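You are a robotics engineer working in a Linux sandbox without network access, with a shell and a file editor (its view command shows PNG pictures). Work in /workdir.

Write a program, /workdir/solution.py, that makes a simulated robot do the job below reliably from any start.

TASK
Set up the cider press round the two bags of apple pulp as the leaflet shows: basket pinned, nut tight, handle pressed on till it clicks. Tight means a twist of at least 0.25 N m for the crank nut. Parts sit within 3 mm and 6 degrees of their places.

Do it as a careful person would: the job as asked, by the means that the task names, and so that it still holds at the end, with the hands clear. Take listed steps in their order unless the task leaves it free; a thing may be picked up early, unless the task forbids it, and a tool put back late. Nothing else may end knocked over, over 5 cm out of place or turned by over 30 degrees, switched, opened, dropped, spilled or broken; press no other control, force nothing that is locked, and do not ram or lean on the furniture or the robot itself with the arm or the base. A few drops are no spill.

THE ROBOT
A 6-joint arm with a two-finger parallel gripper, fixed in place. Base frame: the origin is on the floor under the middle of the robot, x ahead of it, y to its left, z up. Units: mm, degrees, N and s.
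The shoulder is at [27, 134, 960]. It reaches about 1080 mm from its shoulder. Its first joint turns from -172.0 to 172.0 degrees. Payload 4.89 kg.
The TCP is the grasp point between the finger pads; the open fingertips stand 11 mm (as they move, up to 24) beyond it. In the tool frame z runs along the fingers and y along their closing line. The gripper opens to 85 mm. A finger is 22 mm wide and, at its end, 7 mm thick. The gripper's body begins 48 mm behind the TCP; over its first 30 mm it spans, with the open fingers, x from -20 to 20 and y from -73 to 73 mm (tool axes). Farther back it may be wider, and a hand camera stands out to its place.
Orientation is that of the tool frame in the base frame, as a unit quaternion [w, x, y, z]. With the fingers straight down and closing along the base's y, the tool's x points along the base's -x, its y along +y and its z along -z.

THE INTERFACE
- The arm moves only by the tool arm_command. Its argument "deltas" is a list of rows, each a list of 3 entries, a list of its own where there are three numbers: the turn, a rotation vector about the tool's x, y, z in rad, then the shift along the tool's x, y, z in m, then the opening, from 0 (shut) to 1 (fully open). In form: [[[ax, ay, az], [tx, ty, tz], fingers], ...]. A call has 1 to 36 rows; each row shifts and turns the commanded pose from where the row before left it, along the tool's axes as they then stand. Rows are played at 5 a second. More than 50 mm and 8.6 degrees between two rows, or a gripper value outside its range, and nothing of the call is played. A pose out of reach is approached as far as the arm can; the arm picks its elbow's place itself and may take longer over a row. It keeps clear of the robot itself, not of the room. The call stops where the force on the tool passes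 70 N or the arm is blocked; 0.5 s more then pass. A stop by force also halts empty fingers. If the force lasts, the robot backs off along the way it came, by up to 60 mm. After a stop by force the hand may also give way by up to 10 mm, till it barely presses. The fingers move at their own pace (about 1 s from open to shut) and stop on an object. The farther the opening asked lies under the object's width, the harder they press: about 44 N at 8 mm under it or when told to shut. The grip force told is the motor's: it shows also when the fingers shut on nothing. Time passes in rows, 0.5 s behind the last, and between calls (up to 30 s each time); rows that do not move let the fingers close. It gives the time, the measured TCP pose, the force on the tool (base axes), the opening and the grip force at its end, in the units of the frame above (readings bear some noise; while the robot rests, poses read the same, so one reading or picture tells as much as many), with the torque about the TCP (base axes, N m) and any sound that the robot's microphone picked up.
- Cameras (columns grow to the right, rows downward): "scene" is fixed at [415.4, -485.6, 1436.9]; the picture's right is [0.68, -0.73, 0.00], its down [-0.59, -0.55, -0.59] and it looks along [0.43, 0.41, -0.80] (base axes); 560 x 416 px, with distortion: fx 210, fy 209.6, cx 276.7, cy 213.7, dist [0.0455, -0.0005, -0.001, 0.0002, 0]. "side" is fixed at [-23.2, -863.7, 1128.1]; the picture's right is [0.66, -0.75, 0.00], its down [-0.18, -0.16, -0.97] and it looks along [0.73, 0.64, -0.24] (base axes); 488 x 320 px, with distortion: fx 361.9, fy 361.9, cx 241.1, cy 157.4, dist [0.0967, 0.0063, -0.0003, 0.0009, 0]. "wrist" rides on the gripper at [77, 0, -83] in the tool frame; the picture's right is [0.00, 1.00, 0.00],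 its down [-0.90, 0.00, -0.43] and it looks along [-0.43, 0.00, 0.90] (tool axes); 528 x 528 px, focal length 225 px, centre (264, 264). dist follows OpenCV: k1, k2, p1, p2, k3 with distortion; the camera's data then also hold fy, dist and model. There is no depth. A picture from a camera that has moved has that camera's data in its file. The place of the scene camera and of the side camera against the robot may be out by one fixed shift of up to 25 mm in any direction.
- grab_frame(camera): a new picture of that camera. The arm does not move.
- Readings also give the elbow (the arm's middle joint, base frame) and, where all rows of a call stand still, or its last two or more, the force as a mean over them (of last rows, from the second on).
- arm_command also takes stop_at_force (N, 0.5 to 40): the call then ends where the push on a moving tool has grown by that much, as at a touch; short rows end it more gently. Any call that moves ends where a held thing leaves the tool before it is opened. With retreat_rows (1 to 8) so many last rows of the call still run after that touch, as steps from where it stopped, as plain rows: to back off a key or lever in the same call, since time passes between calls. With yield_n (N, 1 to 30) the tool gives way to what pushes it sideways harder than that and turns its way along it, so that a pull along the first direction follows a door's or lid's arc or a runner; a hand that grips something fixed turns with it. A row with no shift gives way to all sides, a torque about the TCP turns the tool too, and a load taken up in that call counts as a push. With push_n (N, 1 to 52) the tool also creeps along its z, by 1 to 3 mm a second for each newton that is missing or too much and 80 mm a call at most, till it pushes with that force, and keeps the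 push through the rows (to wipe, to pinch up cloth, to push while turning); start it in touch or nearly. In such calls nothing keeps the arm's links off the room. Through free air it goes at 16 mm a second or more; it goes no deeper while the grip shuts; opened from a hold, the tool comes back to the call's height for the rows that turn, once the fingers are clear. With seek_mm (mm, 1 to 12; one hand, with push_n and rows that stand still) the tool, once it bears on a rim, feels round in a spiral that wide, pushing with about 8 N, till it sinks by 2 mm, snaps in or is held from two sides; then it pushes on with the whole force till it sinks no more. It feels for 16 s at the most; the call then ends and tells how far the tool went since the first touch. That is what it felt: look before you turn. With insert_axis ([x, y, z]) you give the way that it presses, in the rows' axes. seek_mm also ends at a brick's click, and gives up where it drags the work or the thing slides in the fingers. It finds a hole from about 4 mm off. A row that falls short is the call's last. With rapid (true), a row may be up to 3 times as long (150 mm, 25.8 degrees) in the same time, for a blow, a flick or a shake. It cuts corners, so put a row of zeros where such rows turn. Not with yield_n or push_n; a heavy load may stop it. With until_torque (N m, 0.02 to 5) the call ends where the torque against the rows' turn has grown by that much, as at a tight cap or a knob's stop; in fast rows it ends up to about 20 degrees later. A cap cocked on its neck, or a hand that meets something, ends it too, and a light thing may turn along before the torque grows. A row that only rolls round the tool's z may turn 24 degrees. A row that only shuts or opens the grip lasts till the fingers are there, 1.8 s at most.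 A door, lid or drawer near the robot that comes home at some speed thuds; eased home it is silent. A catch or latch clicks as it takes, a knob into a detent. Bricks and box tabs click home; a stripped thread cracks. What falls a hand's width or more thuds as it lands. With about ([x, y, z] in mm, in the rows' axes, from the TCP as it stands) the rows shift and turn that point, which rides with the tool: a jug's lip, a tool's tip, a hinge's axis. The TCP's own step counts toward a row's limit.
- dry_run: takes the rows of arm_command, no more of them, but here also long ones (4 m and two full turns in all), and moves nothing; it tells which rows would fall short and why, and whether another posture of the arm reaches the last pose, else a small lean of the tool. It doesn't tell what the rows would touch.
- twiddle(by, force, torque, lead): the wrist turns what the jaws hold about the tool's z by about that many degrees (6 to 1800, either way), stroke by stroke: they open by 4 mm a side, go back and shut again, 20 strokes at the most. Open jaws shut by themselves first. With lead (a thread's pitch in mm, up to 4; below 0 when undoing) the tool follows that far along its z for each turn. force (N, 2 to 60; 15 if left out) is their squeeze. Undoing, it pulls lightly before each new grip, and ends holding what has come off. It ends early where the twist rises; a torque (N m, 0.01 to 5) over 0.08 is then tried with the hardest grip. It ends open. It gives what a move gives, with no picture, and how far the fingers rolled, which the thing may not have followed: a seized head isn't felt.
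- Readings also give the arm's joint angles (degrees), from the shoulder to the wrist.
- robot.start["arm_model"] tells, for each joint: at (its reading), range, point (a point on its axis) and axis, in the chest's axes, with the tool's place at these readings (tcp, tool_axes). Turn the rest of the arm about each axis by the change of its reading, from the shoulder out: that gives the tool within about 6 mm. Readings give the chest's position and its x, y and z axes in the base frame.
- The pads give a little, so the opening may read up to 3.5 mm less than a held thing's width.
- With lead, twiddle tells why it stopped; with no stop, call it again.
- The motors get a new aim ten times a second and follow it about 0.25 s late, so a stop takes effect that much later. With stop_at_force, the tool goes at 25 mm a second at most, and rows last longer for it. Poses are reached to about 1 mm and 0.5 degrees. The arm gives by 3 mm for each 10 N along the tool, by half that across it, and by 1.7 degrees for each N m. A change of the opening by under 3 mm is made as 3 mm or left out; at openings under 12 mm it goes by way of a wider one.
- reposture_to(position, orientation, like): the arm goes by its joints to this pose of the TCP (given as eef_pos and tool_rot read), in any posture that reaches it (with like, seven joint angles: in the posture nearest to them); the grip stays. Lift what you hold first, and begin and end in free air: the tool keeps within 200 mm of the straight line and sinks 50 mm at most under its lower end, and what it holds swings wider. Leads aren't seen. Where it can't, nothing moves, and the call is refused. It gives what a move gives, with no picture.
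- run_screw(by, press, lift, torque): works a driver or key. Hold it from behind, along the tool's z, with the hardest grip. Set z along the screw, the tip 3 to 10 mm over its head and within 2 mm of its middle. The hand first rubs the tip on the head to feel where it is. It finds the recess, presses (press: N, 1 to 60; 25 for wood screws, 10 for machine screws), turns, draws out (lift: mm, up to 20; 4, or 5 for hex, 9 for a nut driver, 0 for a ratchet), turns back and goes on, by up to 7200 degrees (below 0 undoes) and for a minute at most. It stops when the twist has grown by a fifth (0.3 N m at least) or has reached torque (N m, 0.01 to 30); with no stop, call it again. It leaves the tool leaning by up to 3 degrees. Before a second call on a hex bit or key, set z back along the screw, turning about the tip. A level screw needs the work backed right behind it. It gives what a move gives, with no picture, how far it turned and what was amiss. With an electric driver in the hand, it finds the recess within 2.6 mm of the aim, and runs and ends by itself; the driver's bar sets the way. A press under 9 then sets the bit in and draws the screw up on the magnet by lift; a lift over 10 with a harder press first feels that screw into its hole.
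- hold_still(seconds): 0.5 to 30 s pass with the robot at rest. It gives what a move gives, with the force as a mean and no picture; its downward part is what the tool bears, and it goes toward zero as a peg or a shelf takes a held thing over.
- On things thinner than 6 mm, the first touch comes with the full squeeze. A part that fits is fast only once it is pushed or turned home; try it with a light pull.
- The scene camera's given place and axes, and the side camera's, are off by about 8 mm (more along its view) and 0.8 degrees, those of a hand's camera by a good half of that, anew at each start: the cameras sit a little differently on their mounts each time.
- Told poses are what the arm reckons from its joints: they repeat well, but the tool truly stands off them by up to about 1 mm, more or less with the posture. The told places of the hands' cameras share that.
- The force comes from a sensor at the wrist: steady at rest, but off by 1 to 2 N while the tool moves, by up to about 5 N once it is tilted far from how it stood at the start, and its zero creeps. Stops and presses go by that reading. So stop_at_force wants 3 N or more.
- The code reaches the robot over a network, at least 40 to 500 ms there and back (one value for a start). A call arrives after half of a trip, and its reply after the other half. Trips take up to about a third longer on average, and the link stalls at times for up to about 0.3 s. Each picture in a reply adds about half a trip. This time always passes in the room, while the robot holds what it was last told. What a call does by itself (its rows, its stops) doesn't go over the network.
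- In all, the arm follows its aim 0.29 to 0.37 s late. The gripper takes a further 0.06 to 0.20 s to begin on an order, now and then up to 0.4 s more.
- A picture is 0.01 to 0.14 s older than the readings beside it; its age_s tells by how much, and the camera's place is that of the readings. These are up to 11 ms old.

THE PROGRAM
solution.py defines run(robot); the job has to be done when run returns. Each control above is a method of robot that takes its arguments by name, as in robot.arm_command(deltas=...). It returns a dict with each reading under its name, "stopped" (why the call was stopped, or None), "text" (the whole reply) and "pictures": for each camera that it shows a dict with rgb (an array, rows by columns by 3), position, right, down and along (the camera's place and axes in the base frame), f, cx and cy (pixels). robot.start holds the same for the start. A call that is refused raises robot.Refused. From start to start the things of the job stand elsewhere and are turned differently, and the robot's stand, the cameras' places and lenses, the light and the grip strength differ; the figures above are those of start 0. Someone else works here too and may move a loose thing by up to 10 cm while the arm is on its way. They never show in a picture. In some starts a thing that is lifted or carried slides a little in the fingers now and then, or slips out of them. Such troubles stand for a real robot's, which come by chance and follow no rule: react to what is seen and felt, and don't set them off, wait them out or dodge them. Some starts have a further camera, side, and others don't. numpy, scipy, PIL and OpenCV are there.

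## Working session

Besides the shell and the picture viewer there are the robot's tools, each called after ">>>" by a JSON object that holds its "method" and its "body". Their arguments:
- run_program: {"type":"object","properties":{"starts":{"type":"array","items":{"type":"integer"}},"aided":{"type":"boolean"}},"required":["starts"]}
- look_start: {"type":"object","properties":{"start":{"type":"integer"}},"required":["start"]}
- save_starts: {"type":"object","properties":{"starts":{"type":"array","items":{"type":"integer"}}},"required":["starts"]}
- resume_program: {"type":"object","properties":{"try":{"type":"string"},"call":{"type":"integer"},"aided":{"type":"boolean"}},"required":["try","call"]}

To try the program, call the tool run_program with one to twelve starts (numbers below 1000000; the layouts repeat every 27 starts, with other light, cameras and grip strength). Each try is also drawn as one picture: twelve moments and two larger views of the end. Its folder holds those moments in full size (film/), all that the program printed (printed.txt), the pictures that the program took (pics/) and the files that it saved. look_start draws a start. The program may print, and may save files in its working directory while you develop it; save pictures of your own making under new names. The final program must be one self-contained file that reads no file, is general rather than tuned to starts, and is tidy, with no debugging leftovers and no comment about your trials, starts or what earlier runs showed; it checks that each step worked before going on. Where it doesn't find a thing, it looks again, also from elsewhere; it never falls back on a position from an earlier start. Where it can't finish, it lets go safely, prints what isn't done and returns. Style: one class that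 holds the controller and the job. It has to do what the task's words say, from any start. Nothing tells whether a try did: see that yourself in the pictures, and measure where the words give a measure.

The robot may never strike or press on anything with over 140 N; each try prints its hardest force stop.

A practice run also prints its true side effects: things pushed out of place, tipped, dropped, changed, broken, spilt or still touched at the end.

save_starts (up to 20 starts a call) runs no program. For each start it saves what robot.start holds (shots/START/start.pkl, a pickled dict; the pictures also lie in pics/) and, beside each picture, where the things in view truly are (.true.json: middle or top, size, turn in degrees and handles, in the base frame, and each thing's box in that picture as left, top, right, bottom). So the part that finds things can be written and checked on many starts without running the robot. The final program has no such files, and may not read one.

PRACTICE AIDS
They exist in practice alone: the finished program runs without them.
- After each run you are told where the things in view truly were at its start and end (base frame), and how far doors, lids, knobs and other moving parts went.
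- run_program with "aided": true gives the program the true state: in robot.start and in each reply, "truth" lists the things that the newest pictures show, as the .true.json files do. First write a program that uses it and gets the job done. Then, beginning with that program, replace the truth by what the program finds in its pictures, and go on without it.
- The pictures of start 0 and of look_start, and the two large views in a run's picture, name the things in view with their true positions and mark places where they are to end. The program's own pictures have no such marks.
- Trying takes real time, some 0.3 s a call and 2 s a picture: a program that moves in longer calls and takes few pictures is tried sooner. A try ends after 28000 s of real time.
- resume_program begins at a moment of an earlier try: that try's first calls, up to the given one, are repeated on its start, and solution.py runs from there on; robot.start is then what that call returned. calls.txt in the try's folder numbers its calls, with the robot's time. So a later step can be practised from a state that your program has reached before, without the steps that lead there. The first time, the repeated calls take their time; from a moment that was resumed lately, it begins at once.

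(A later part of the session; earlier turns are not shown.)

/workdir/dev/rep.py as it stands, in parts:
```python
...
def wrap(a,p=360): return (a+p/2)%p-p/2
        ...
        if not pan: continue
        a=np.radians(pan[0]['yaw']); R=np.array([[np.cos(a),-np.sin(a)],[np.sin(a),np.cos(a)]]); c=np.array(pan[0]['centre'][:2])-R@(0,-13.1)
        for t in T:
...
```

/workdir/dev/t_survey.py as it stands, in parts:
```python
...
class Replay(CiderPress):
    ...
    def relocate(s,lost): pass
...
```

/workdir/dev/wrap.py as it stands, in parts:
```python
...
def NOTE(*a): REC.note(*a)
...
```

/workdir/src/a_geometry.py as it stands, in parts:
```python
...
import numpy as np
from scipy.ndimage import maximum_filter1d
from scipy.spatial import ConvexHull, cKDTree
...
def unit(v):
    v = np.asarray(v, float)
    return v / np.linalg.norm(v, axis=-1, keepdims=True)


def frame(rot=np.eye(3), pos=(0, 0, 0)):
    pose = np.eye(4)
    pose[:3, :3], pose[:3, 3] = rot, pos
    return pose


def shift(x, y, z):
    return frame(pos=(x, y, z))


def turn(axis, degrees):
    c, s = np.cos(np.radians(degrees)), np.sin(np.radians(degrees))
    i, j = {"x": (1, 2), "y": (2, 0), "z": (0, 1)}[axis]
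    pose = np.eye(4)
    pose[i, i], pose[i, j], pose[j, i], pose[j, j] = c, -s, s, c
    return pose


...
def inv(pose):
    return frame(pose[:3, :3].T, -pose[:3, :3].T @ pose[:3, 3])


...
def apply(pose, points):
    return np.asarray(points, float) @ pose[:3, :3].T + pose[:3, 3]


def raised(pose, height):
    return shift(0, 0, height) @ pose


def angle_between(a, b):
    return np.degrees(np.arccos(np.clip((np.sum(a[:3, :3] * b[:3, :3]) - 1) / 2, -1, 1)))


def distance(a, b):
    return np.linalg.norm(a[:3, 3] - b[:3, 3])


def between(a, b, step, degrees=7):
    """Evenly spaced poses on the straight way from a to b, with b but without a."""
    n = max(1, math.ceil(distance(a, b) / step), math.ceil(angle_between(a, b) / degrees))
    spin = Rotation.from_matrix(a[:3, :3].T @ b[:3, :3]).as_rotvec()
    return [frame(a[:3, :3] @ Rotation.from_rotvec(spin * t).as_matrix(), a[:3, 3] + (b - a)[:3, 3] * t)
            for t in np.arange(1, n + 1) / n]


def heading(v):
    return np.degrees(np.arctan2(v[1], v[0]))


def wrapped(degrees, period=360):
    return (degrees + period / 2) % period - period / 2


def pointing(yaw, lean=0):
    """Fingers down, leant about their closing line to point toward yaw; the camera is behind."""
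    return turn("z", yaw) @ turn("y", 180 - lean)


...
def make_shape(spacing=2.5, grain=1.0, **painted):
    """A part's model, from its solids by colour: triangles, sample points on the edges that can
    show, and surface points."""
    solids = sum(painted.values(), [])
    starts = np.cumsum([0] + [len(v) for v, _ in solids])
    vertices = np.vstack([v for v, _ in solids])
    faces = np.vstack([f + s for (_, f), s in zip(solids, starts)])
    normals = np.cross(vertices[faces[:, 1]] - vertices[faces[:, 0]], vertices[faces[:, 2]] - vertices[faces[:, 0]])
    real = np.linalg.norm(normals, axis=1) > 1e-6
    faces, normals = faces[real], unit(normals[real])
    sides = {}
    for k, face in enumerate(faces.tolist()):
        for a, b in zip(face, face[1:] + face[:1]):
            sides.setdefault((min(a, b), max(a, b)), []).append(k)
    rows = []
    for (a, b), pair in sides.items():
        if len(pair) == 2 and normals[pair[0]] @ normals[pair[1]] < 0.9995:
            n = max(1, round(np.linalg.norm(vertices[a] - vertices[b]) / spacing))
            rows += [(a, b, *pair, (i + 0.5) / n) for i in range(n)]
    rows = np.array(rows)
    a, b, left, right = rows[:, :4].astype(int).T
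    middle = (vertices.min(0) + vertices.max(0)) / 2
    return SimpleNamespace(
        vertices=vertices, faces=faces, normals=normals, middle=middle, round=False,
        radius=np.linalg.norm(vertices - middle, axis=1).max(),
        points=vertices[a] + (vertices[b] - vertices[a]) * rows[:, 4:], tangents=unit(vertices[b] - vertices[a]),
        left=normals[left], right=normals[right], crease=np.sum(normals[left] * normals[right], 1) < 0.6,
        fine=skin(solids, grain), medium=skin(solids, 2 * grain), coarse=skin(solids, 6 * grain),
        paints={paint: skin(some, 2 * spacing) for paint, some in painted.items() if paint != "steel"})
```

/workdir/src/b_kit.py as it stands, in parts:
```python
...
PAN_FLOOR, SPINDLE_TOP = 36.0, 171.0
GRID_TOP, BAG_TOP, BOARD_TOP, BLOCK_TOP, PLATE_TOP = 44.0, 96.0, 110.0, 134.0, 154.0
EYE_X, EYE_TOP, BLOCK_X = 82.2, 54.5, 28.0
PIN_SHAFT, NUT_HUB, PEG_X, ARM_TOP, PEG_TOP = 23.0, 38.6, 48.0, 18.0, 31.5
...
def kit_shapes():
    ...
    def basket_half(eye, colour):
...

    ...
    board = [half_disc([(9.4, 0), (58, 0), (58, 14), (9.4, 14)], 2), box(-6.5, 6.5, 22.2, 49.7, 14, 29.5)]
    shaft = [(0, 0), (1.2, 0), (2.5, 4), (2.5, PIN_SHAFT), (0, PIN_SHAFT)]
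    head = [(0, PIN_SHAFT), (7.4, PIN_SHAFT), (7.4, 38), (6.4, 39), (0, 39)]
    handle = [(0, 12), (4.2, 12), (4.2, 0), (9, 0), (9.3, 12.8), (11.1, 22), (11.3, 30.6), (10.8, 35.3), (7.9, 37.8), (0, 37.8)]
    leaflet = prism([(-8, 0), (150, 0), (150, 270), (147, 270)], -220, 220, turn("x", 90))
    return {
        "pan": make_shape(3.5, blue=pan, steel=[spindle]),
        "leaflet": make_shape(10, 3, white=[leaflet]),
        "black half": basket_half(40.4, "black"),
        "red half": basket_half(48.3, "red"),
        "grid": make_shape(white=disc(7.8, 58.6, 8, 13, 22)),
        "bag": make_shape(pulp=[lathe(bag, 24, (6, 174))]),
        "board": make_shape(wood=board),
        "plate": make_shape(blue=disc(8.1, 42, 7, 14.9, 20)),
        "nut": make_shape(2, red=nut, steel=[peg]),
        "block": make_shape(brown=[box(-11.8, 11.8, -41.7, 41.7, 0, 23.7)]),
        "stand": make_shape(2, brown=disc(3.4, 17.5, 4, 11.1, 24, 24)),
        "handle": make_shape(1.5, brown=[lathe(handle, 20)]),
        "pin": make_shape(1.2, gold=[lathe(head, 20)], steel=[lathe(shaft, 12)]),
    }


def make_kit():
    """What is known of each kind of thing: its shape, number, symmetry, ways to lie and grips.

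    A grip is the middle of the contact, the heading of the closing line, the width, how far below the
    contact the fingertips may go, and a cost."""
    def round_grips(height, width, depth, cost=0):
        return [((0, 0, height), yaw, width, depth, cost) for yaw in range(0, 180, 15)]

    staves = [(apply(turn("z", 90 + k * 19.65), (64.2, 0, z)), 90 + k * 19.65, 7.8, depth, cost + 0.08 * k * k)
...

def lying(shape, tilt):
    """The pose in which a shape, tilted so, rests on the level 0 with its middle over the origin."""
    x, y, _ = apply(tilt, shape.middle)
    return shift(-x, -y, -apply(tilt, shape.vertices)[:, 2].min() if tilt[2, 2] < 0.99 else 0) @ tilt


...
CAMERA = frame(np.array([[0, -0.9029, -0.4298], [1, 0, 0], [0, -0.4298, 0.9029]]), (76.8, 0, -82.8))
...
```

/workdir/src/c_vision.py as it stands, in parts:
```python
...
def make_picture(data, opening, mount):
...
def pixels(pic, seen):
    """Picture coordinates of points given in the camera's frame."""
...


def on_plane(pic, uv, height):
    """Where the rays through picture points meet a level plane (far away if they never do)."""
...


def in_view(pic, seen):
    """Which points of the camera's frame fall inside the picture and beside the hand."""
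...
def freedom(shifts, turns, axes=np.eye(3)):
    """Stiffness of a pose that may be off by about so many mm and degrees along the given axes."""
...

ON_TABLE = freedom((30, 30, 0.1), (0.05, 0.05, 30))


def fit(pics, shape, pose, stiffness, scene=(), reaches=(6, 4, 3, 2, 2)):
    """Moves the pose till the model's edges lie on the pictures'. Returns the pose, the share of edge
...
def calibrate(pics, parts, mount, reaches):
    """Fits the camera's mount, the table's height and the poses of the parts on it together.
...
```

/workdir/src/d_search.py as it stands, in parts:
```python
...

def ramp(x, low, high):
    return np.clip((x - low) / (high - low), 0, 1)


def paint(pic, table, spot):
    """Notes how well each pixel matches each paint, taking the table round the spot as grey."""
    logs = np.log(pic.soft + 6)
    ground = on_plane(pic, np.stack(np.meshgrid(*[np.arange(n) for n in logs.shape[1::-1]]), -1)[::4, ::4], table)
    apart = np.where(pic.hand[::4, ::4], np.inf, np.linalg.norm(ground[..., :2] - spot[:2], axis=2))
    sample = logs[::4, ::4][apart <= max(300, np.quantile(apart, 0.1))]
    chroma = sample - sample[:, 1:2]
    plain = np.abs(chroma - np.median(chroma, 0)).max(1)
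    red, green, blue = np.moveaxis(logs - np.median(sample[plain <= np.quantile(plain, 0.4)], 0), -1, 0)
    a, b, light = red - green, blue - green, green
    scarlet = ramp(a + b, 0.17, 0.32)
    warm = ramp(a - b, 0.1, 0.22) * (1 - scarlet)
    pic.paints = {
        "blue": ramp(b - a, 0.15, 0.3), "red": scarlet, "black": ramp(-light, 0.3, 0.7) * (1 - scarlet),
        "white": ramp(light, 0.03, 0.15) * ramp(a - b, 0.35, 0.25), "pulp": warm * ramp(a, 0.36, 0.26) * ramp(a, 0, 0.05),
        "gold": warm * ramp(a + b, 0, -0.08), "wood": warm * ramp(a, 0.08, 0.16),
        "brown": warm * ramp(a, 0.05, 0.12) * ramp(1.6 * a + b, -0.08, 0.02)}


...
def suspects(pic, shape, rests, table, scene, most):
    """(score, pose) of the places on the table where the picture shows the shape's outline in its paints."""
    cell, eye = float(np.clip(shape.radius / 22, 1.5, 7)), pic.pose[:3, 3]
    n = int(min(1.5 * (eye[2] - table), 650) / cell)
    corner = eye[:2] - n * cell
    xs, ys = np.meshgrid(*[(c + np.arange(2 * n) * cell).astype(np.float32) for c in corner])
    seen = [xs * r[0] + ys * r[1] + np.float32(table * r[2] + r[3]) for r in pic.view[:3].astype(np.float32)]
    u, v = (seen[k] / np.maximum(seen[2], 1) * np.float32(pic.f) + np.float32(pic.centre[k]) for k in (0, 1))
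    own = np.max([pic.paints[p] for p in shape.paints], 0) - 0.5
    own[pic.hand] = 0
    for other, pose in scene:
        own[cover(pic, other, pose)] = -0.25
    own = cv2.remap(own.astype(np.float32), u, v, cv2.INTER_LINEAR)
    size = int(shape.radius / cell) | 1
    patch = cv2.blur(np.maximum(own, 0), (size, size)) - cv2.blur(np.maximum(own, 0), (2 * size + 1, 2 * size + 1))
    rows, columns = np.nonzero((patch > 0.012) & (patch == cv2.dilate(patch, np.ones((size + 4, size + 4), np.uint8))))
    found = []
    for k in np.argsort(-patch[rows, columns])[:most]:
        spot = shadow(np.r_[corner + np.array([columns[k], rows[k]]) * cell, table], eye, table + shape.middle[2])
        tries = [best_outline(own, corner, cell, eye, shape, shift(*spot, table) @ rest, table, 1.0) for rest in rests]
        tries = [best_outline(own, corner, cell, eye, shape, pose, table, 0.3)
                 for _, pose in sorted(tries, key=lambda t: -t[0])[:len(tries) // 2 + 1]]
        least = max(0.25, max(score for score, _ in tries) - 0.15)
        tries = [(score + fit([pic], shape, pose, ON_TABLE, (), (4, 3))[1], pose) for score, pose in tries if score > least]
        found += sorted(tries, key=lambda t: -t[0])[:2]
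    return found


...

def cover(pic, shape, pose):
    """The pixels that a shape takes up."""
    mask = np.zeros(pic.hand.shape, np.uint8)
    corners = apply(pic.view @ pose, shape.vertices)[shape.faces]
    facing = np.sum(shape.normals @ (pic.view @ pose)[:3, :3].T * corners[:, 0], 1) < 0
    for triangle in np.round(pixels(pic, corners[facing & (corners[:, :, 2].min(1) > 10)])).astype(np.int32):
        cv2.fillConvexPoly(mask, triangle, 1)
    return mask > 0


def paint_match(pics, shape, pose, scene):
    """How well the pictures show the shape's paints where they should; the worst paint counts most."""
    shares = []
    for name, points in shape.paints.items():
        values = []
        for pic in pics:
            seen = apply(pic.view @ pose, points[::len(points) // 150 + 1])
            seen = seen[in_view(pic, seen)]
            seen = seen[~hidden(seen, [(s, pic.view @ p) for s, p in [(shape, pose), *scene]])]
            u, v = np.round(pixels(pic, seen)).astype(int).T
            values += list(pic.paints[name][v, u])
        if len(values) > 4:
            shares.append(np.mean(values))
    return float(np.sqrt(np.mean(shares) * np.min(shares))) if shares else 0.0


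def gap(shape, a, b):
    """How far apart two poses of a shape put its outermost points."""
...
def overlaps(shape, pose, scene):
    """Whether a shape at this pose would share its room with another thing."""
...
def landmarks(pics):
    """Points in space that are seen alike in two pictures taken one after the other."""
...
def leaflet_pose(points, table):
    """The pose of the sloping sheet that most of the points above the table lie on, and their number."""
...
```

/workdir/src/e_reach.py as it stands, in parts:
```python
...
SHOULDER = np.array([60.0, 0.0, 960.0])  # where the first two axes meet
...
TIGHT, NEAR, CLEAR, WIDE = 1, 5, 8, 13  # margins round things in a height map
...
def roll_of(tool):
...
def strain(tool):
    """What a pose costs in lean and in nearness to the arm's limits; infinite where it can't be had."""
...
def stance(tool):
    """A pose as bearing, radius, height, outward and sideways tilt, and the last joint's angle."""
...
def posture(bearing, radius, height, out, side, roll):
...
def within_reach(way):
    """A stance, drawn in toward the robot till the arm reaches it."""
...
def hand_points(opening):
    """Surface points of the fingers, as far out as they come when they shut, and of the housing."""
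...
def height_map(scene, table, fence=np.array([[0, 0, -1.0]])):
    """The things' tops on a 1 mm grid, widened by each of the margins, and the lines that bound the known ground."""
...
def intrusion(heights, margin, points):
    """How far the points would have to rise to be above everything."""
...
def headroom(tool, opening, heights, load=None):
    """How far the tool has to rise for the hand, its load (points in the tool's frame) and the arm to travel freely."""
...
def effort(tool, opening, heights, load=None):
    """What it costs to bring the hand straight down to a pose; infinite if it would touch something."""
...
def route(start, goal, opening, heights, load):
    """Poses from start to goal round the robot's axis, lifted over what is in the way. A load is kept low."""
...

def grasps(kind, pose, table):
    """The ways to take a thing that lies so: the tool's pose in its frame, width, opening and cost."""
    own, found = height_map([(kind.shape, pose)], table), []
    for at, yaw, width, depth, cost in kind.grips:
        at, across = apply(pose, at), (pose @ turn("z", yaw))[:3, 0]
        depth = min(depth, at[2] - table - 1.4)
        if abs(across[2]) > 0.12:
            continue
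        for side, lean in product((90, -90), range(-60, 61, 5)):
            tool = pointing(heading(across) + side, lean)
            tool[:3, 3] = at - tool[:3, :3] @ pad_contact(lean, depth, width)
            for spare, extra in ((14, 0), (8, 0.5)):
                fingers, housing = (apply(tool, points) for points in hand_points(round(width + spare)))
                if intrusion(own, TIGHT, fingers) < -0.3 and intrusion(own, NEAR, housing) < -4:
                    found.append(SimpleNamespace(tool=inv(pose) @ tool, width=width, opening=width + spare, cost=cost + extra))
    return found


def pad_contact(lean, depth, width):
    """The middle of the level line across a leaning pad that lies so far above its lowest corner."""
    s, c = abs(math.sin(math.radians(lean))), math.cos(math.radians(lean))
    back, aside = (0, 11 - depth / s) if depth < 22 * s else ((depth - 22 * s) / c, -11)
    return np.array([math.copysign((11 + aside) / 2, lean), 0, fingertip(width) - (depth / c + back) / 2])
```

```bash
cd /workdir && cp -r src tmp/src_ctx3
sed -i 's/R@(0,-13.1)/R@(0,-13.6)/' dev/rep.py && python3 - <<'E'
import re
def sub(f,a,b):
    s=open(f).read(); assert s.count(a)==1,(f,a[:60],s.count(a)); open(f,'w').write(s.replace(a,b))
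def cut(f,a,b,new):
    s=open(f).read(); i=s.index(a); j=s.index(b,i) if b else len(s); open(f,'w').write(s[:i]+new+s[j:])
f='src/a_geometry.py'
sub(f,"from scipy.ndimage import maximum_filter1d","from scipy.ndimage import gaussian_filter, maximum_filter1d")
sub(f,'''def wrapped(''','''def towards(degrees):
    return turn("z", degrees)[:3, 0]


def wrapped(''')
sub(f,"middle=middle, round=False,","middle=middle, round=False, palette=None,")
f='src/b_kit.py'
cut(f,"def make_kit():","def lying(",'''def kit_grips():
    """The usual grips of each part, and makeshift ones for when it lies awry. A grip is the middle of the
    contact, the closing line, the width, how far below the contact the fingertips may go, and a cost."""
    def round_grips(height, width, depth, cost=0, x=0):
        return [((x, 0, height), towards(yaw), width, depth, cost) for yaw in range(0, 180, 15)]

    def wall_grips(angles, radius, height, width, depth, cost):
        return [(radius * towards(a) + (0, 0, height), towards(a), width, depth, cost + ((a - 90) / 70) ** 2) for a in angles]

    def face_grips(thickness, depth, *spots):
        return [((x, y, thickness / 2), (0, 0, 1), thickness, depth, 2) for x, y in spots]

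    staves = 90 + np.arange(-4, 5) * 19.65
    half = (wall_grips(staves, 64.2, 63, 7.8, 7.5, 0) + wall_grips(staves, 64.2, 66, 7.8, 4.5, 0.5),
            wall_grips(staves, 64.2, 5, 7.8, 4, 1) + face_grips(70, 8, (-63, 13), (63, 13), (0, 64)))
    return {
        "black half": half, "red half": half,
        "grid": (round_grips(16, 26, 6.5), face_grips(8, 8, (-46, 0))),
        "plate": (round_grips(14.5, 29.8, 6), face_grips(7, 8, (-32, 0))),
        "pin": (round_grips(31.5, 14.8, 6.5) + round_grips(34, 14.8, 6.5, 0.3), face_grips(39, 6, (0, 0))),
        "handle": (round_grips(28, 22.4, 9.5), face_grips(37.8, 8, (0, 0))),
        "nut": ([((0, 0, 11), towards(yaw), NUT_HUB, 9, 0) for yaw in (75, 105)] + round_grips(25.5, 7.8, 5.5, 1.5, PEG_X),
                face_grips(20, 6, (0, 0))),
        "board": ([((0, 36, 23), towards(0), 13, 7, 0), ((0, 36, 23), towards(90), 27.5, 7, 0.8)],
                  [((x, 30, 7), towards(90), 56, 7, 1.5) for x in (-10, 10)] + face_grips(14, 8, (-32, 22), (32, 22))),
        "bag": ([(apply(turn("z", 6 * s), (u * s, v, 40)), towards(90 + 6 * s), 2 * v, 12, cost)
                 for s in (-1, 1) for u, v, cost in ((26, 27.4, 0), (30, 26.8, 0.6))],
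                wall_grips((15, 90, 165), 36.2, 42, 41, 7, 1) + face_grips(51.3, 10, (-32, 20), (0, 36), (32, 20))),
        "block": ([((0, y, z), towards(0), 23.6, depth, cost + abs(y) / 50)
                   for y in (0, -14, 14, -22, 22, -30, 30) for z, depth, cost in ((15, 8, 0), (20.5, 3.7, 0.8))],
                  face_grips(23.7, 5, (0, -25), (0, 0), (0, 25)))}


def make_kit():
    """What is known of each kind of thing: its shape, number, grips, symmetry and ways to lie."""
    kit, grips = {}, kit_grips()
    for name, shape in kit_shapes().items():
        shape.round = name in ("grid", "plate", "stand", "pin", "handle")
        tilt = {"pin": 90, "handle": 85}.get(name, 0)
        yaws = [0] if shape.round and not tilt else range(0, 180 if name == "block" else 360, 15)
        rolls = range(0, 360, {"block": 90, "bag": 180}.get(name, 360))
        kit[name] = SimpleNamespace(
            name=name, shape=shape, grips=grips.get(name), count=2 if name in ("bag", "board", "block", "pin", "stand") else 1,
            twins=[shift(*shape.middle) @ turn("y", roll) @ shift(*-shape.middle) for roll in rolls],
            rests=[turn("z", yaw) @ lying(shape, turn("y", tilt)) for yaw in yaws])
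    return kit


def righted(kind, pose):
    """Of the poses that look alike, the most upright; a round thing gets its y axis level."""
    if kind.shape.round:
        return pose @ turn("z", heading(-pose[2]))
    return max((pose @ twin for twin in kind.twins), key=lambda twin: twin[2, 2])


def resting(kind, pose, table):
    """The pose that a thing takes when it is set on the table from this one."""
    level_axis = 0 if kind.rests[0][2, 2] > 0.9 else 2
    return shift(*apply(pose, kind.shape.middle)[:2], table) @ turn("z", heading(pose[:, level_axis])) @ kind.rests[0]


''')
f='src/c_vision.py'
sub(f,"ON_TABLE = freedom((30, 30, 0.1), (0.05, 0.05, 30))","ON_TABLE = freedom((30, 30, 0.1), (0.05, 0.05, 30))\nANYHOW = freedom((15, 15, 15), (25, 25, 25))")
f='src/d_search.py'
sub(f,'''def ramp(x''','''COLOUR_BINS = (30, 40, 12)


def ramp(x''')
sub(f,'''    scarlet = ramp(''','''    bins = ((a + 0.3) / 0.06, (b + 1.5) / 0.06, (light + 2.4) / 0.25)
    pic.colours = np.ravel_multi_index([c.astype(int) for c in bins], COLOUR_BINS, mode="clip")
    scarlet = ramp(''')
sub(f,'''    """Notes how well each pixel matches each paint, taking the table round the spot as grey."""''','''    """Notes each pixel's colour and how well it matches each paint, taking the table round the spot as grey."""''')
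sub(f,'''    for other, pose in scene:
        own[cover(pic, other, pose)] = -0.25
''','''    own[render(pic, scene)[1] > 0] = -0.25
''')
cut(f,"def cover(","def paint_match(",'''def render(pic, scene):
    """For each pixel, the depth of the nearest thing and its number, counted from 1; 0 where there is none."""
    keys = np.full(pic.hand.shape, 64e4, np.float32)
    for number, (shape, pose) in enumerate(scene, 1):
        seen = apply(pic.view @ pose, shape.fine if distance(pose, pic.pose) < 250 or shape.radius > 150 else shape.medium)
        seen = seen[in_view(pic, seen)]
        u, v = np.round(pixels(pic, seen)).astype(int).T
        np.minimum.at(keys, (v, u), (np.round(seen[:, 2]) * 64 + number).astype(np.float32))
    return np.divmod(cv2.erode(keys, np.ones((3, 3), np.uint8)).astype(int), 64)


def learn_palettes(pics, scene):
    """Gives each shape of the scene the histogram of the colours it shows; returns that of the background."""
    size = np.prod(COLOUR_BINS)
    counts = np.zeros((len(scene) + 1) * size)
    for pic in pics:
        number = render(pic, scene)[1]
        inner = (cv2.morphologyEx(number.astype(np.uint8), cv2.MORPH_GRADIENT, np.ones((5, 5), np.uint8)) == 0) & ~pic.hand
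        counts += np.bincount(number[inner] * size + pic.colours[inner], minlength=len(counts))
    counts = gaussian_filter(counts.reshape(-1, *COLOUR_BINS), (0, 0.7, 0.7, 0.9)).reshape(-1, size) + 1e-9
    for shape, _ in scene:
        own = sum(count for count, (other, _) in zip(counts[1:], scene) if other is shape)
        shape.palette = own / own.sum()
    return counts[0] / counts[0].sum()


def colour_support(pics, shape, scene, background, table):
    """A function that tells how much the pictures speak for the shape at points in space: its colours
    show there, and what else is known to be on that line of sight has others."""
    palettes, maps = np.array([background] + [background if s.palette is None else s.palette for s, _ in scene]), []
    for pic in pics:
        depth, number = render(pic, scene)
        odds = np.log((shape.palette[pic.colours] + 1e-4) / (palettes[number, pic.colours] + 1e-4))
        odds = cv2.GaussianBlur(np.clip(odds, -3, 2).astype(np.float32), (0, 0), 1) * ~pic.hand
        maps.append((pic, depth.astype(np.float32), np.pad(odds[6:-6, 6:-6], 6)))

    def support(points):
        total = -np.clip(table - 1 - points[:, 2], 0, 6) * len(maps) / 2
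        for pic, depth, odds in maps:
            seen = apply(pic.view, points)
            seen[:, 2] = np.maximum(seen[:, 2], 1)
            u, v = np.clip(pixels(pic, seen) + 0.5, 0, np.array(odds.shape[::-1]) - 1).astype(int).T
            total += odds[v, u] * (seen[:, 2] < depth[v, u] + 3)
        return total
    return support


def hunt(support, shape, region):
    """(score, pose) of the poses, any way up, that put the shape where the support is highest."""
    rng, values = np.random.default_rng(1), support(region)
    seeds = region[np.argsort(-values)[:min(1500, np.sum(values > 0.3 * values.max()))]]
    if not len(seeds):
        return []
    points = rng.choice(shape.medium, 120) - shape.middle
    spins = Rotation.from_quat(rng.normal(size=(8000, 4))).as_matrix()
    middles = rng.choice(seeds, len(spins)) - np.einsum("nij,nj->ni", spins, rng.choice(points, len(spins)))

    def rate(spins, middles):
        return support((points @ spins.transpose(0, 2, 1) + middles[:, None]).reshape(-1, 3)).reshape(len(spins), -1).mean(1)

    scores = rate(spins, middles)
    for keep, rounds, stride in ((1200, 12, 0.35), (300, 40, 0.2), (100, 50, 0.08)):
        best = np.argsort(-scores)[:keep]
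        spins, middles, scores = spins[best], middles[best], scores[best]
        for _ in range(rounds):
            step = rng.normal(size=(keep, 6)) * rng.random((keep, 2)).repeat(3, 1) * stride
            spun, shifted = Rotation.from_rotvec(1.5 * step[:, 3:]).as_matrix() @ spins, middles + step[:, :3] * shape.radius
            rates = rate(spun, shifted)
            better = rates > scores
            spins[better], middles[better], scores[better] = spun[better], shifted[better], rates[better]
    return [(score, frame(spin, middle) @ shift(*-shape.middle)) for score, spin, middle in zip(scores, spins, middles)]


''')
f='src/e_reach.py'
cut(f,"def grasps(","def pad_contact(",'''def grasps(kind, pose, table, makeshift=False):
    """The ways to take a thing that lies so: the tool's pose in its frame, width, opening and cost."""
    own, found = height_map([(kind.shape, pose)], table), []
    for at, across, width, depth, cost in kind.grips[0] + (kind.grips[1] if makeshift else []):
        at, across = apply(pose, at), pose[:3, :3] @ across
        depth, slope = min(depth, at[2] - table - 1.4), abs(across[2])
        if slope > (0.7 if makeshift else 0.12) or depth < 1:
            continue
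        down = unit(across * across[2] - (0, 0, 1))
        for y, lean in product((across, -across), range(-60, 61, 5)):
            tool = frame(np.array([np.cross(y, down), y, down]).T) @ turn("y", -lean)
            tool[:3, 3] = at - tool[:3, :3] @ pad_contact(lean, depth, width)
            for spare, extra in ((14, 0), (8, 0.5)) if slope < 0.3 else ((24, 0), (16, 0.5)):
                opening = min(85, width + spare)
                fingers, housing = (apply(tool, points) for points in hand_points(round(opening)))
                if intrusion(own, TIGHT, fingers) < -0.3 and intrusion(own, NEAR, housing) < -4:
                    found.append(SimpleNamespace(tool=inv(pose) @ tool, width=width, opening=opening, cost=cost + extra + 3 * slope))
    return found


''')
E
cat > src/f_press.py <<'E'


# ---------------------------------------------------------------- the controller and the job

SPINS = [turn("z", a) for a in range(0, 360, 15)]
FRONT = turn("z", 180)
STOPOVER = 2.5  # what it costs to put a part down on the way and take it anew


def make_goal(place, landings, mouth=0, early=4, base=None, kind=None, label=None):
    """Where to put a thing: a place (in its base's frame, if it has one), the poses about it in which the
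    thing may be let go, with their costs, the height at which it begins to fit closely, and how early it
    may come to rest. The leaflet's steps also name a kind of part, and hold the thing once it is there."""
    return SimpleNamespace(place=place, landings=landings, mouth=mouth, early=early, base=base, kind=kind, label=label, thing=None)


def landings(offsets=((0, 0, 0),), spins=SPINS[:1], tilts=(0,)):
    ways = [(np.linalg.norm(offset) / 8 + tilt / 5, shift(*offset) @ turn("x", tilt) @ spin)
            for offset, tilt, spin in product(offsets, tilts, spins)]
    return sorted(ways, key=lambda way: way[0])


DROPPED_IN = landings([(0, 0, z) for z in (3, 6, 9, 12)], SPINS)


def leaflet_steps():
    def step(kind, label, x, z, spin, ways, mouth, early=2.5):
        return make_goal(shift(x, 0, z) @ spin, ways, mouth, early, None, kind, label)

    back, exact, any_turn = np.eye(4), landings(), landings(spins=SPINS)
    bag = landings([(0, y, 0) for y in (0, 3, 6, 9, 12)], tilts=(0, 5, 10))
    pin_height = PAN_FLOOR + EYE_TOP - PIN_SHAFT
    return [
        step("grid", "drain grid", 0, PAN_FLOOR, back, any_turn + DROPPED_IN, SPINDLE_TOP - PAN_FLOOR),
        step("bag", "back bag", 0, GRID_TOP, back, bag, 14),
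        step("bag", "front bag", 0, GRID_TOP, FRONT, bag, 14),
        step("black half", "black basket half", 0, PAN_FLOOR, back, exact, 10),
        step("red half", "red basket half", 0, PAN_FLOOR, FRONT, exact, 10),
        step("pin", "left pin", -EYE_X, pin_height, back, DROPPED_IN, PIN_SHAFT),
        step("pin", "right pin", EYE_X, pin_height, back, DROPPED_IN, PIN_SHAFT),
        step("board", "back board", 0, BAG_TOP, back, exact, 10),
        step("board", "front board", 0, BAG_TOP, FRONT, exact, 10),
        step("block", "left block", -BLOCK_X, BOARD_TOP, back, landings(spins=SPINS[::12]), 3, 4),
        step("block", "right block", BLOCK_X, BOARD_TOP, back, landings(spins=SPINS[::12]), 3, 4),
        step("plate", "thrust plate", 0, BLOCK_TOP, back, any_turn, SPINDLE_TOP - BLOCK_TOP),
        step("nut", "crank nut", 0, SPINDLE_TOP - 3, back, any_turn, 3, 4),
        step("handle", "crank handle", PEG_X, ARM_TOP, back, any_turn, PEG_TOP - ARM_TOP, 6)]


class CiderPress:
    """Drives the arm, keeps track of the things on the table, and works through the leaflet."""

    class Unfinished(Exception):
        """A step can't be done."""

    class Slipped(Exception):
        """The held thing has left the fingers."""

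    def __init__(self, robot):
        self.robot, self.kit, self.steps = robot, make_kit(), leaflet_steps()
        self.read(robot.start)
        self.aim, self.jaws, self.clicks = self.tool, 85.0, 0
        self.mount, self.table, self.middle = np.eye(4), None, None
        self.area, self.background = np.zeros((0, 1, 2)), None
        self.things, self.pan, self.held, self.maps = [], None, None, {}

    # ------------------------------------------------------------ moving

    def read(self, reply):
        w, x, y, z = reply["tool_rot"]
        self.reply, self.tool = reply, frame(Rotation.from_quat([x, y, z, w]).as_matrix(), reply["eef_pos"])

    def play(self, poses, **options):
        """Runs through the poses; tells whether the arm got to the last without a stop."""
        for first in range(0, len(poses), 36):
            rows = []
            for pose in poses[first:first + 36]:
                step, self.aim = inv(self.aim) @ pose, pose
                rows.append([Rotation.from_matrix(step[:3, :3]).as_rotvec().tolist(), (step[:3, 3] / 1000).tolist(), self.jaws / 85])
            self.read(self.robot.arm_command(deltas=rows, **options))
            self.clicks += any(sound in str(self.reply.get("heard")) for sound in ("snap", "click"))
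            if self.reply["stopped"]:
                self.aim = self.tool
            if self.held is not None and self.reply["opening"] < self.held.width - 3.5:
                raise self.Slipped
            if self.reply["stopped"]:
                return False
        return True

    def set_jaws(self, opening):
        self.jaws = float(np.clip(opening, 0, 85))
        self.play([self.aim])

    def glide(self, goal, step=20):
        """A straight move through free air, corrected once if it ends off its goal."""
        return self.play(between(self.aim, goal, step) + [goal]) and self.settle()

    def settle(self):
        goal = self.aim
        if distance(self.tool, goal) < 1.6 and angle_between(self.tool, goal) < 1:
            return True
        self.aim = self.tool
        return self.play(between(self.aim, goal, 10) + [goal])

    def trim(self, goal):
        """Works off what the arm stands sideways of a goal."""
        for _ in range(2):
            error = goal[:2, 3] - self.tool[:2, 3]
            if 0.7 < np.linalg.norm(error) < 3:
                self.play([shift(*error, 0.4) @ self.aim] * 2)

    def feel(self, goal, force, slow=6):
        """A straight move that ends at a touch and creeps over its last mm; tells whether nothing was touched."""
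        poses = between(self.aim, goal, 1.2, 1)
        fast = max(0, len(poses) - round(slow / 1.2))
        return self.play(poses[:fast][::-4][::-1] + poses[fast:], stop_at_force=force)

    def travel(self, goal):
        """Goes to the goal over whatever stands between; after a stop, once more from higher up."""
        for _ in range(2):
            if self.play(route(self.aim, goal, self.jaws, self.heights(self.held), self.load()) + [goal]) and self.settle():
                return
            NOTE("TRAVEL STOPPED")
            self.glide(self.above(self.aim, 80))
        raise self.Unfinished("the arm's way is blocked")

    def above(self, tool, least):
        """The pose over the tool's from which it can travel."""
        rise = max(least, headroom(tool, self.jaws, self.heights(self.held), self.load()))
        return posture(*within_reach(stance(raised(tool, rise))))

    # ------------------------------------------------------------ what is where

    def scene(self, *without):
        return [(t.kind.shape, t.pose) for t in self.things if t.pose is not None and all(t is not w for w in without)]

    def heights(self, without=None):
        scene = self.scene(without)
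        key = b"".join(pose.tobytes() for _, pose in scene)
        if key not in self.maps:
            self.maps = dict(list(self.maps.items())[-1:])
            ground = np.vstack([apply(pose, shape.vertices)[:, :2] for shape, pose in scene] + [self.area[:, 0], [(0, 400), (0, -400)]])
            self.maps[key] = height_map(scene, self.table, ConvexHull(ground).equations)
        return self.maps[key]

    def load(self):
        return None if self.held is None else apply(self.held.in_hand, self.held.kind.shape.coarse)

    def add(self, name, pose=None):
        self.things.append(SimpleNamespace(kind=self.kit[name], pose=pose, step=None))
        return self.things[-1]

    def lies_flat(self, thing):
        return gap(thing.kind.shape, thing.pose, resting(thing.kind, thing.pose, self.table)) < 3

    def from_spindle(self, thing):
        return np.linalg.norm(apply(thing.pose, thing.kind.shape.middle)[:2] - self.pan.pose[:2, 3])

    # ------------------------------------------------------------ looking

    def look(self):
        pic = make_picture(self.robot.grab_frame(camera="wrist")["pictures"]["wrist"], self.reply["opening"], self.mount)
        self.tool = pic.told @ inv(CAMERA)
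        if self.held is not None:
            self.held.pose = self.tool @ self.held.in_hand
        return pic

    def view(self, bearing, radius, height, yaw=0, lean=0):
        """Takes a picture from high over the table."""
        tool = shift(*SHOULDER[:2], height) @ turn("z", bearing) @ shift(radius, 0, 0) @ pointing(yaw, lean)
        goal = posture(*within_reach(stance(tool)))
        heights = self.heights(self.held) if self.things else height_map([(self.kit["pin"].shape, np.eye(4))], 0)
        self.play(route(self.aim, goal, self.jaws, heights, self.load()) + [goal])
        return self.look()

    def circle(self, point, away):
        """Takes pictures of a point from several sides."""
        pics, side = [], 1 if roll_of(self.aim) > 0 else -1
        for yaw, lean in ((-110, -5), (-55, 20), (0, -15), (55, 20), (110, -5)):
            tool = pointing(heading(point - SHOULDER) + side * yaw, lean)
            tool[:3, 3] = point - apply(tool @ CAMERA, (0, away / 12, away))
            goal = self.above(tool, 0)
            if distance(goal, tool) < away / 2 and np.isfinite(strain(goal)):
                self.travel(goal)
                pics.append(self.look())
        return pics

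    def find_pan(self):
        """Looks round for the pan; its size in the picture tells the table's height."""
        kind, best = self.kit["pan"], (0, None)
        bearing, _, height = stance(self.tool)[:3]
        side = 1 if bearing > 0 else -1
        for bearing in side * np.array([40, 0, -40, -80, 80, 20, -20]):
            pic = self.view(bearing, 600, max(height, 1130))
            paint(pic, 0, on_plane(pic, pic.centre, 0))
            for level in range(560, 940, 25):
                best = max([best] + suspects(pic, kind.shape, kind.rests, level, [], 2), key=lambda guess: guess[0])
            if best[0] > 1.2:
                break
        if best[0] < 0.9:
            raise self.Unfinished("the press pan isn't to be seen")
        self.pan, self.table, self.middle = self.add("pan", best[1]), best[1][2, 3], best[1][:3, 3]

    def recalibrate(self, pics, reaches):
        parts = [t for t in self.things if t.pose is not None and t.kind.name != "leaflet"]
        self.mount, rise = calibrate(pics, parts, self.mount, reaches)
        self.table += rise

    def survey(self):
        """Finds the pan, the leaflet and every part, and calibrates the camera on them."""
        self.find_pan()
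        bearing, radius = stance(frame(pointing(0)[:3, :3], self.pan.pose[:3, 3]))[:2]
        side = 1 if stance(self.tool)[0] > bearing else -1
        near, far, height = max(420, radius - 230), radius + 20, self.table + 340
        ring = [(40, near, 0, 0), (14, near, 0, 0), (-14, near, 0, 0), (-40, near, 0, 0), (-42, far, 0, 0), (-21, far, 40, 0),
                (-8, radius - 110, 10, 28), (8, radius - 110, -10, 28), (21, far, -40, 0), (42, far, 0, 0)]
        pics = [self.view(bearing + side * swing, reach, height, side * yaw, lean) for swing, reach, yaw, lean in ring]
        self.recalibrate(pics, (16, 16, 16, 12, 12, 12, 8, 8, 8, 6, 6, 6, 4, 4, 3))
        turned = [fit(pics, self.pan.kind.shape, self.pan.pose @ spin, ON_TABLE, (), (8, 6, 4, 3)) for spin in SPINS]
        NOTE("turned", np.array([100 * t[1] for t in turned]).round())
        self.pan.pose = max(turned, key=lambda f: f[1])[0]
        self.recalibrate(pics, (6, 4, 4, 3))
        points = landmarks(pics[3:])
        count, pose = leaflet_pose(points[np.linalg.norm(points - self.pan.pose[:3, 3], axis=1) < 600], self.table)
        if count > 30:
            self.add("leaflet", pose)
        for name, kind in list(self.kit.items())[2:]:
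            for _ in range(kind.count):
                self.add(name)
        self.search(pics, ("red half", "black half", "grid", "bag", "board", "plate", "nut"))
        self.recalibrate(pics, (6, 6, 4, 4, 3, 3))
        self.search(pics, self.kit)
        pics += self.circle(apply(self.pan.pose, (0, 0, 50)), 240)
        self.search(pics, self.kit)
        self.recalibrate(pics, (4, 4, 3, 3, 2, 2))
        self.background = learn_palettes(pics, self.scene())
        outline = np.vstack([apply(pose, shape.vertices)[:, :2] for shape, pose in self.scene()])
        self.area = cv2.convexHull(outline.astype(np.float32))
        missing = [t for t in self.things if t.pose is None and t.kind.name != "stand"]
        if missing:
            self.relocate(missing)

    def lost(self, name):
        return [t for t in self.things if t.kind.name == name and t.pose is None]

    def search(self, pics, names):
        """Looks in the pictures for lost things of these kinds that lie flat on the table."""
        for pic in pics:
            paint(pic, self.table, self.middle)
        for name in filter(self.lost, names):
            kind, scene, count = self.kit[name], self.scene(), len(self.lost(name))
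            guesses = [g for pic in pics for g in suspects(pic, kind.shape, kind.rests, self.table, scene, count + 3)]
            self.identify(pics, kind, guesses, 4 * count + 5, ON_TABLE)

    def search_anyhow(self, pics, kind):
        """Looks in the pictures for a lost thing that may lie any way up, also on the press."""
        low, high = self.area.min((0, 1)) - 80, self.area.max((0, 1)) + 80
        cell = np.clip(kind.shape.radius / 4, 6, 10)
        region = np.mgrid[low[0]:high[0]:cell, low[1]:high[1]:cell, self.table + 5:self.table + 210:cell].reshape(3, -1).T
        region = region[(region[:, 2] < self.table + 90) | (np.linalg.norm(region[:, :2] - self.pan.pose[:2, 3], axis=1) < 150)]
        support = colour_support(pics, kind.shape, self.scene(), self.background, self.table)
        self.identify(pics, kind, hunt(support, kind.shape, region), 16, ANYHOW)

    def identify(self, pics, kind, guesses, most, stiffness):
        """Fits the best of the guesses, and gives the poses that hold up to the lost things of their kind."""
        tried, found, scene, shape = [], [], self.scene(), kind.shape
        for score, guess in sorted(guesses, key=lambda g: -g[0]):
            guess = guess if shape.round else righted(kind, guess)
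            within = np.linalg.norm(guess[:2, 3] - SHOULDER[:2]) < 1150
            if within and len(tried) < most and all(gap(shape, guess, other) > 5 for other in tried):
                tried.append(guess)
                pose, quality, count = fit(pics, shape, guess, stiffness, scene, (8, 6, 6, 4, 3, 3))
                quality *= min(1, count / (0.2 * len(shape.points)))
                painted = paint_match(pics, shape, pose, scene)
                NOTE("cand", kind.name, "%.2f" % score, apply(pose, shape.middle).round(), pose[2, :3].round(2), "q %.2f p %.2f" % (quality, painted)) if quality > 0.36 and stiffness is ANYHOW else 0
                if quality > 0.42 and painted > 0.35:
                    found.append((quality * (1 + painted), pose))
        for merit, pose in sorted(found, key=lambda f: -f[0]):
            if self.lost(kind.name) and not overlaps(shape, pose, self.scene()):
                self.lost(kind.name)[0].merit = merit
                self.lost(kind.name)[0].pose = righted(kind, pose) if stiffness is ANYHOW else pose

    # ------------------------------------------------------------ planning

    def place_of(self, goal):
        """Where a goal is now, in the base frame."""
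        if goal.kind is None:
            return goal.place if goal.base is None else goal.base.pose @ goal.place
        if goal.kind == "handle":
            return self.steps[-2].thing.pose @ goal.place
        if goal.kind == "pin":
            eyes = [apply(inv(self.pan.pose) @ s.thing.pose, [(x, 0, 0) for x in (-EYE_X, EYE_X)]) for s in self.steps[3:5]]
            eye = np.mean([pair[np.argmax(pair[:, 0] * goal.place[0, 3])] for pair in eyes], 0)
            return self.pan.pose @ shift(*eye[:2], goal.place[2, 3])
        return self.pan.pose @ goal.place

    def best_landing(self, thing, in_hand, width, goal):
        """The cost and the landing that suit the arm best when the thing is held so."""
        heights, load, best = self.heights(thing), apply(in_hand, thing.kind.shape.coarse), (np.inf, None)
        place, back = self.place_of(goal), inv(in_hand)
        for cost, landing in goal.landings:
            if cost < best[0]:
                tool = place @ landing @ back
                if goal.kind == "nut":
                    cost += np.inf if tool[2, 2] > -0.998 or width < NUT_HUB else abs(roll_of(tool) + 140) / 200
                cost += effort(tool, max(14, width + 6), heights, load)
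                if cost < best[0]:
                    best = (cost, landing)
        return best

    def best_grasp(self, thing, options, goal, limit=np.inf):
        """The cost and the cheapest of the grasps that take the thing to the goal."""
        heights, best = self.heights(thing), (limit, None)
        for cost, grasp in sorted(((g.cost + strain(thing.pose @ g.tool), g) for g in options), key=lambda option: option[0]):
            if cost >= best[0]:
                break
            cost = grasp.cost + effort(thing.pose @ grasp.tool, grasp.opening, heights)
            if cost < best[0]:
                cost += self.best_landing(thing, inv(grasp.tool), grasp.width, goal)[0]
                if cost < best[0]:
                    best = (cost, grasp)
        return best

    def free_spots(self, thing):
        """Roomy spots on the table, handy for the arm, best first."""
        heights, radius = self.heights(thing), thing.kind.shape.radius
        room = cv2.distanceTransform((heights.levels[TIGHT] < self.table + 1).astype(np.uint8), cv2.DIST_L2, 5)
        spots = []
        for i, j in product(*[range(0, n, 12) for n in room.shape]):
            spot = heights.corner + (i, j)
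            if room[i, j] > radius + 10 and cv2.pointPolygonTest(self.area, tuple(spot), True) > radius + 12:
                reach, carry = np.linalg.norm(spot - SHOULDER[:2]), np.linalg.norm(spot - thing.pose[:2, 3])
                spots.append((abs(reach - 620) / 100 + carry / 400 - min(room[i, j] - radius, 80) / 30, spot))
        chosen = []
        for _, spot in sorted(spots, key=lambda s: s[0]):
            if len(chosen) < 10 and all(np.linalg.norm(spot - other) > 60 for other in chosen):
                chosen.append(spot)
        return [shift(*spot, self.table) for spot in chosen]

    def table_stops(self, thing):
        """Goals that lay the thing flat on the table."""
        rests = thing.kind.rests[::2]
        ways = landings(spins=SPINS if len(rests) == 1 else SPINS[:1])
        return [make_goal(spot @ rest, ways) for spot in self.free_spots(thing) for rest in rests]

    def stand_stops(self, thing):
        """Goals that set a pin upright in a pin stand."""
        stands = [t for t in self.things if t.kind.name == "stand" and t.pose is not None and distance(t.pose, thing.pose) > 15]
        return [make_goal(shift(0, 0, STAND_TOP - PIN_SHAFT), DROPPED_IN, PIN_SHAFT, 2.5, stand)
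                for stand in stands if thing.kind.name == "pin"]

    def tipping_stops(self, thing):
        """Goals that stand the thing on the table as nearly upright as can be, to fall flat when let go."""
        tilts = product((20, 40, 60, 90, 135, 180), (1, -1), "xy")
        ways = [(tilt / 6, spin @ lying(thing.kind.shape, turn(axis, sign * tilt))) for tilt, sign, axis in tilts for spin in SPINS[::2]]
        return [make_goal(spot, ways, early=12, label="tipped") for spot in self.free_spots(thing)[:3]]

    def plan(self, thing, step):
        """(cost, grasp, goal): a grasp that brings the thing to the step's place, or to a stopover from where
        another grasp can. With no step, any place on the table will do."""
        best, heights = (np.inf, None, None), self.heights(thing)
        for makeshift in (False, True):
            options = [g for g in grasps(thing.kind, thing.pose, self.table, makeshift)
                       if np.isfinite(effort(thing.pose @ g.tool, g.opening, heights))]
            if step is not None:
                best = (*self.best_grasp(thing, options, step), step)
            for stops_for in (self.table_stops, self.stand_stops) if step is not None else (self.table_stops,):
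                if options and best[0] > STOPOVER + 1:
                    best = self.best_stopover(thing, options, stops_for(thing), step, best)
            if best[1] is not None:
                return best
        if options and not self.lies_flat(thing):
            best = self.best_stopover(thing, options, self.tipping_stops(thing), None, best)
        return best

    def best_stopover(self, thing, options, stops, step, best):
        """Improves on a plan by way of one of the stops, in all of which the thing lies alike."""
        heights, second = self.heights(thing), []
        for grasp in grasps(thing.kind, self.place_of(stops[0]), self.table) if stops and step is not None else ():
            grasp.cost += self.best_landing(thing, inv(grasp.tool), grasp.width, step)[0]
            if STOPOVER + grasp.cost < best[0]:
                second.append(grasp)
        for stop in stops:
            onward = (g.cost + effort(self.place_of(stop) @ g.tool, g.opening, heights) for g in second)
            onward = STOPOVER + min(onward, default=0 if step is None else np.inf)
            if onward < best[0]:
                cost, grasp = self.best_grasp(thing, options, stop, best[0] - onward - 0.1)
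                if grasp is not None:
                    best = (cost + onward, grasp, stop)
        return best
E
sed -i 's/^PIN_SHAFT, NUT_HUB, PEG_X, ARM_TOP, PEG_TOP = .*/PIN_SHAFT, STAND_TOP = 23.0, 24.0\nNUT_HUB, PEG_X, ARM_TOP, PEG_TOP = 38.6, 48.0, 18.0, 31.5/; s/disc(3.4, 17.5, 4, 11.1, 24, 24)/disc(3.4, 17.5, 4, 11.1, STAND_TOP, 24)/' src/b_kit.py && python3 - <<'E'
s=open('/workdir/src/b_kit.py').read()
a='''        "black half": basket_half(40.4, "black"),
        "red half": basket_half(48.3, "red"),
'''
assert a in s
open('/workdir/src/b_kit.py','w').write(s.replace(a,'''        "red half": basket_half(48.3, "red"),
        "black half": basket_half(40.4, "black"),
'''))
E
```

```text
(no output)
```

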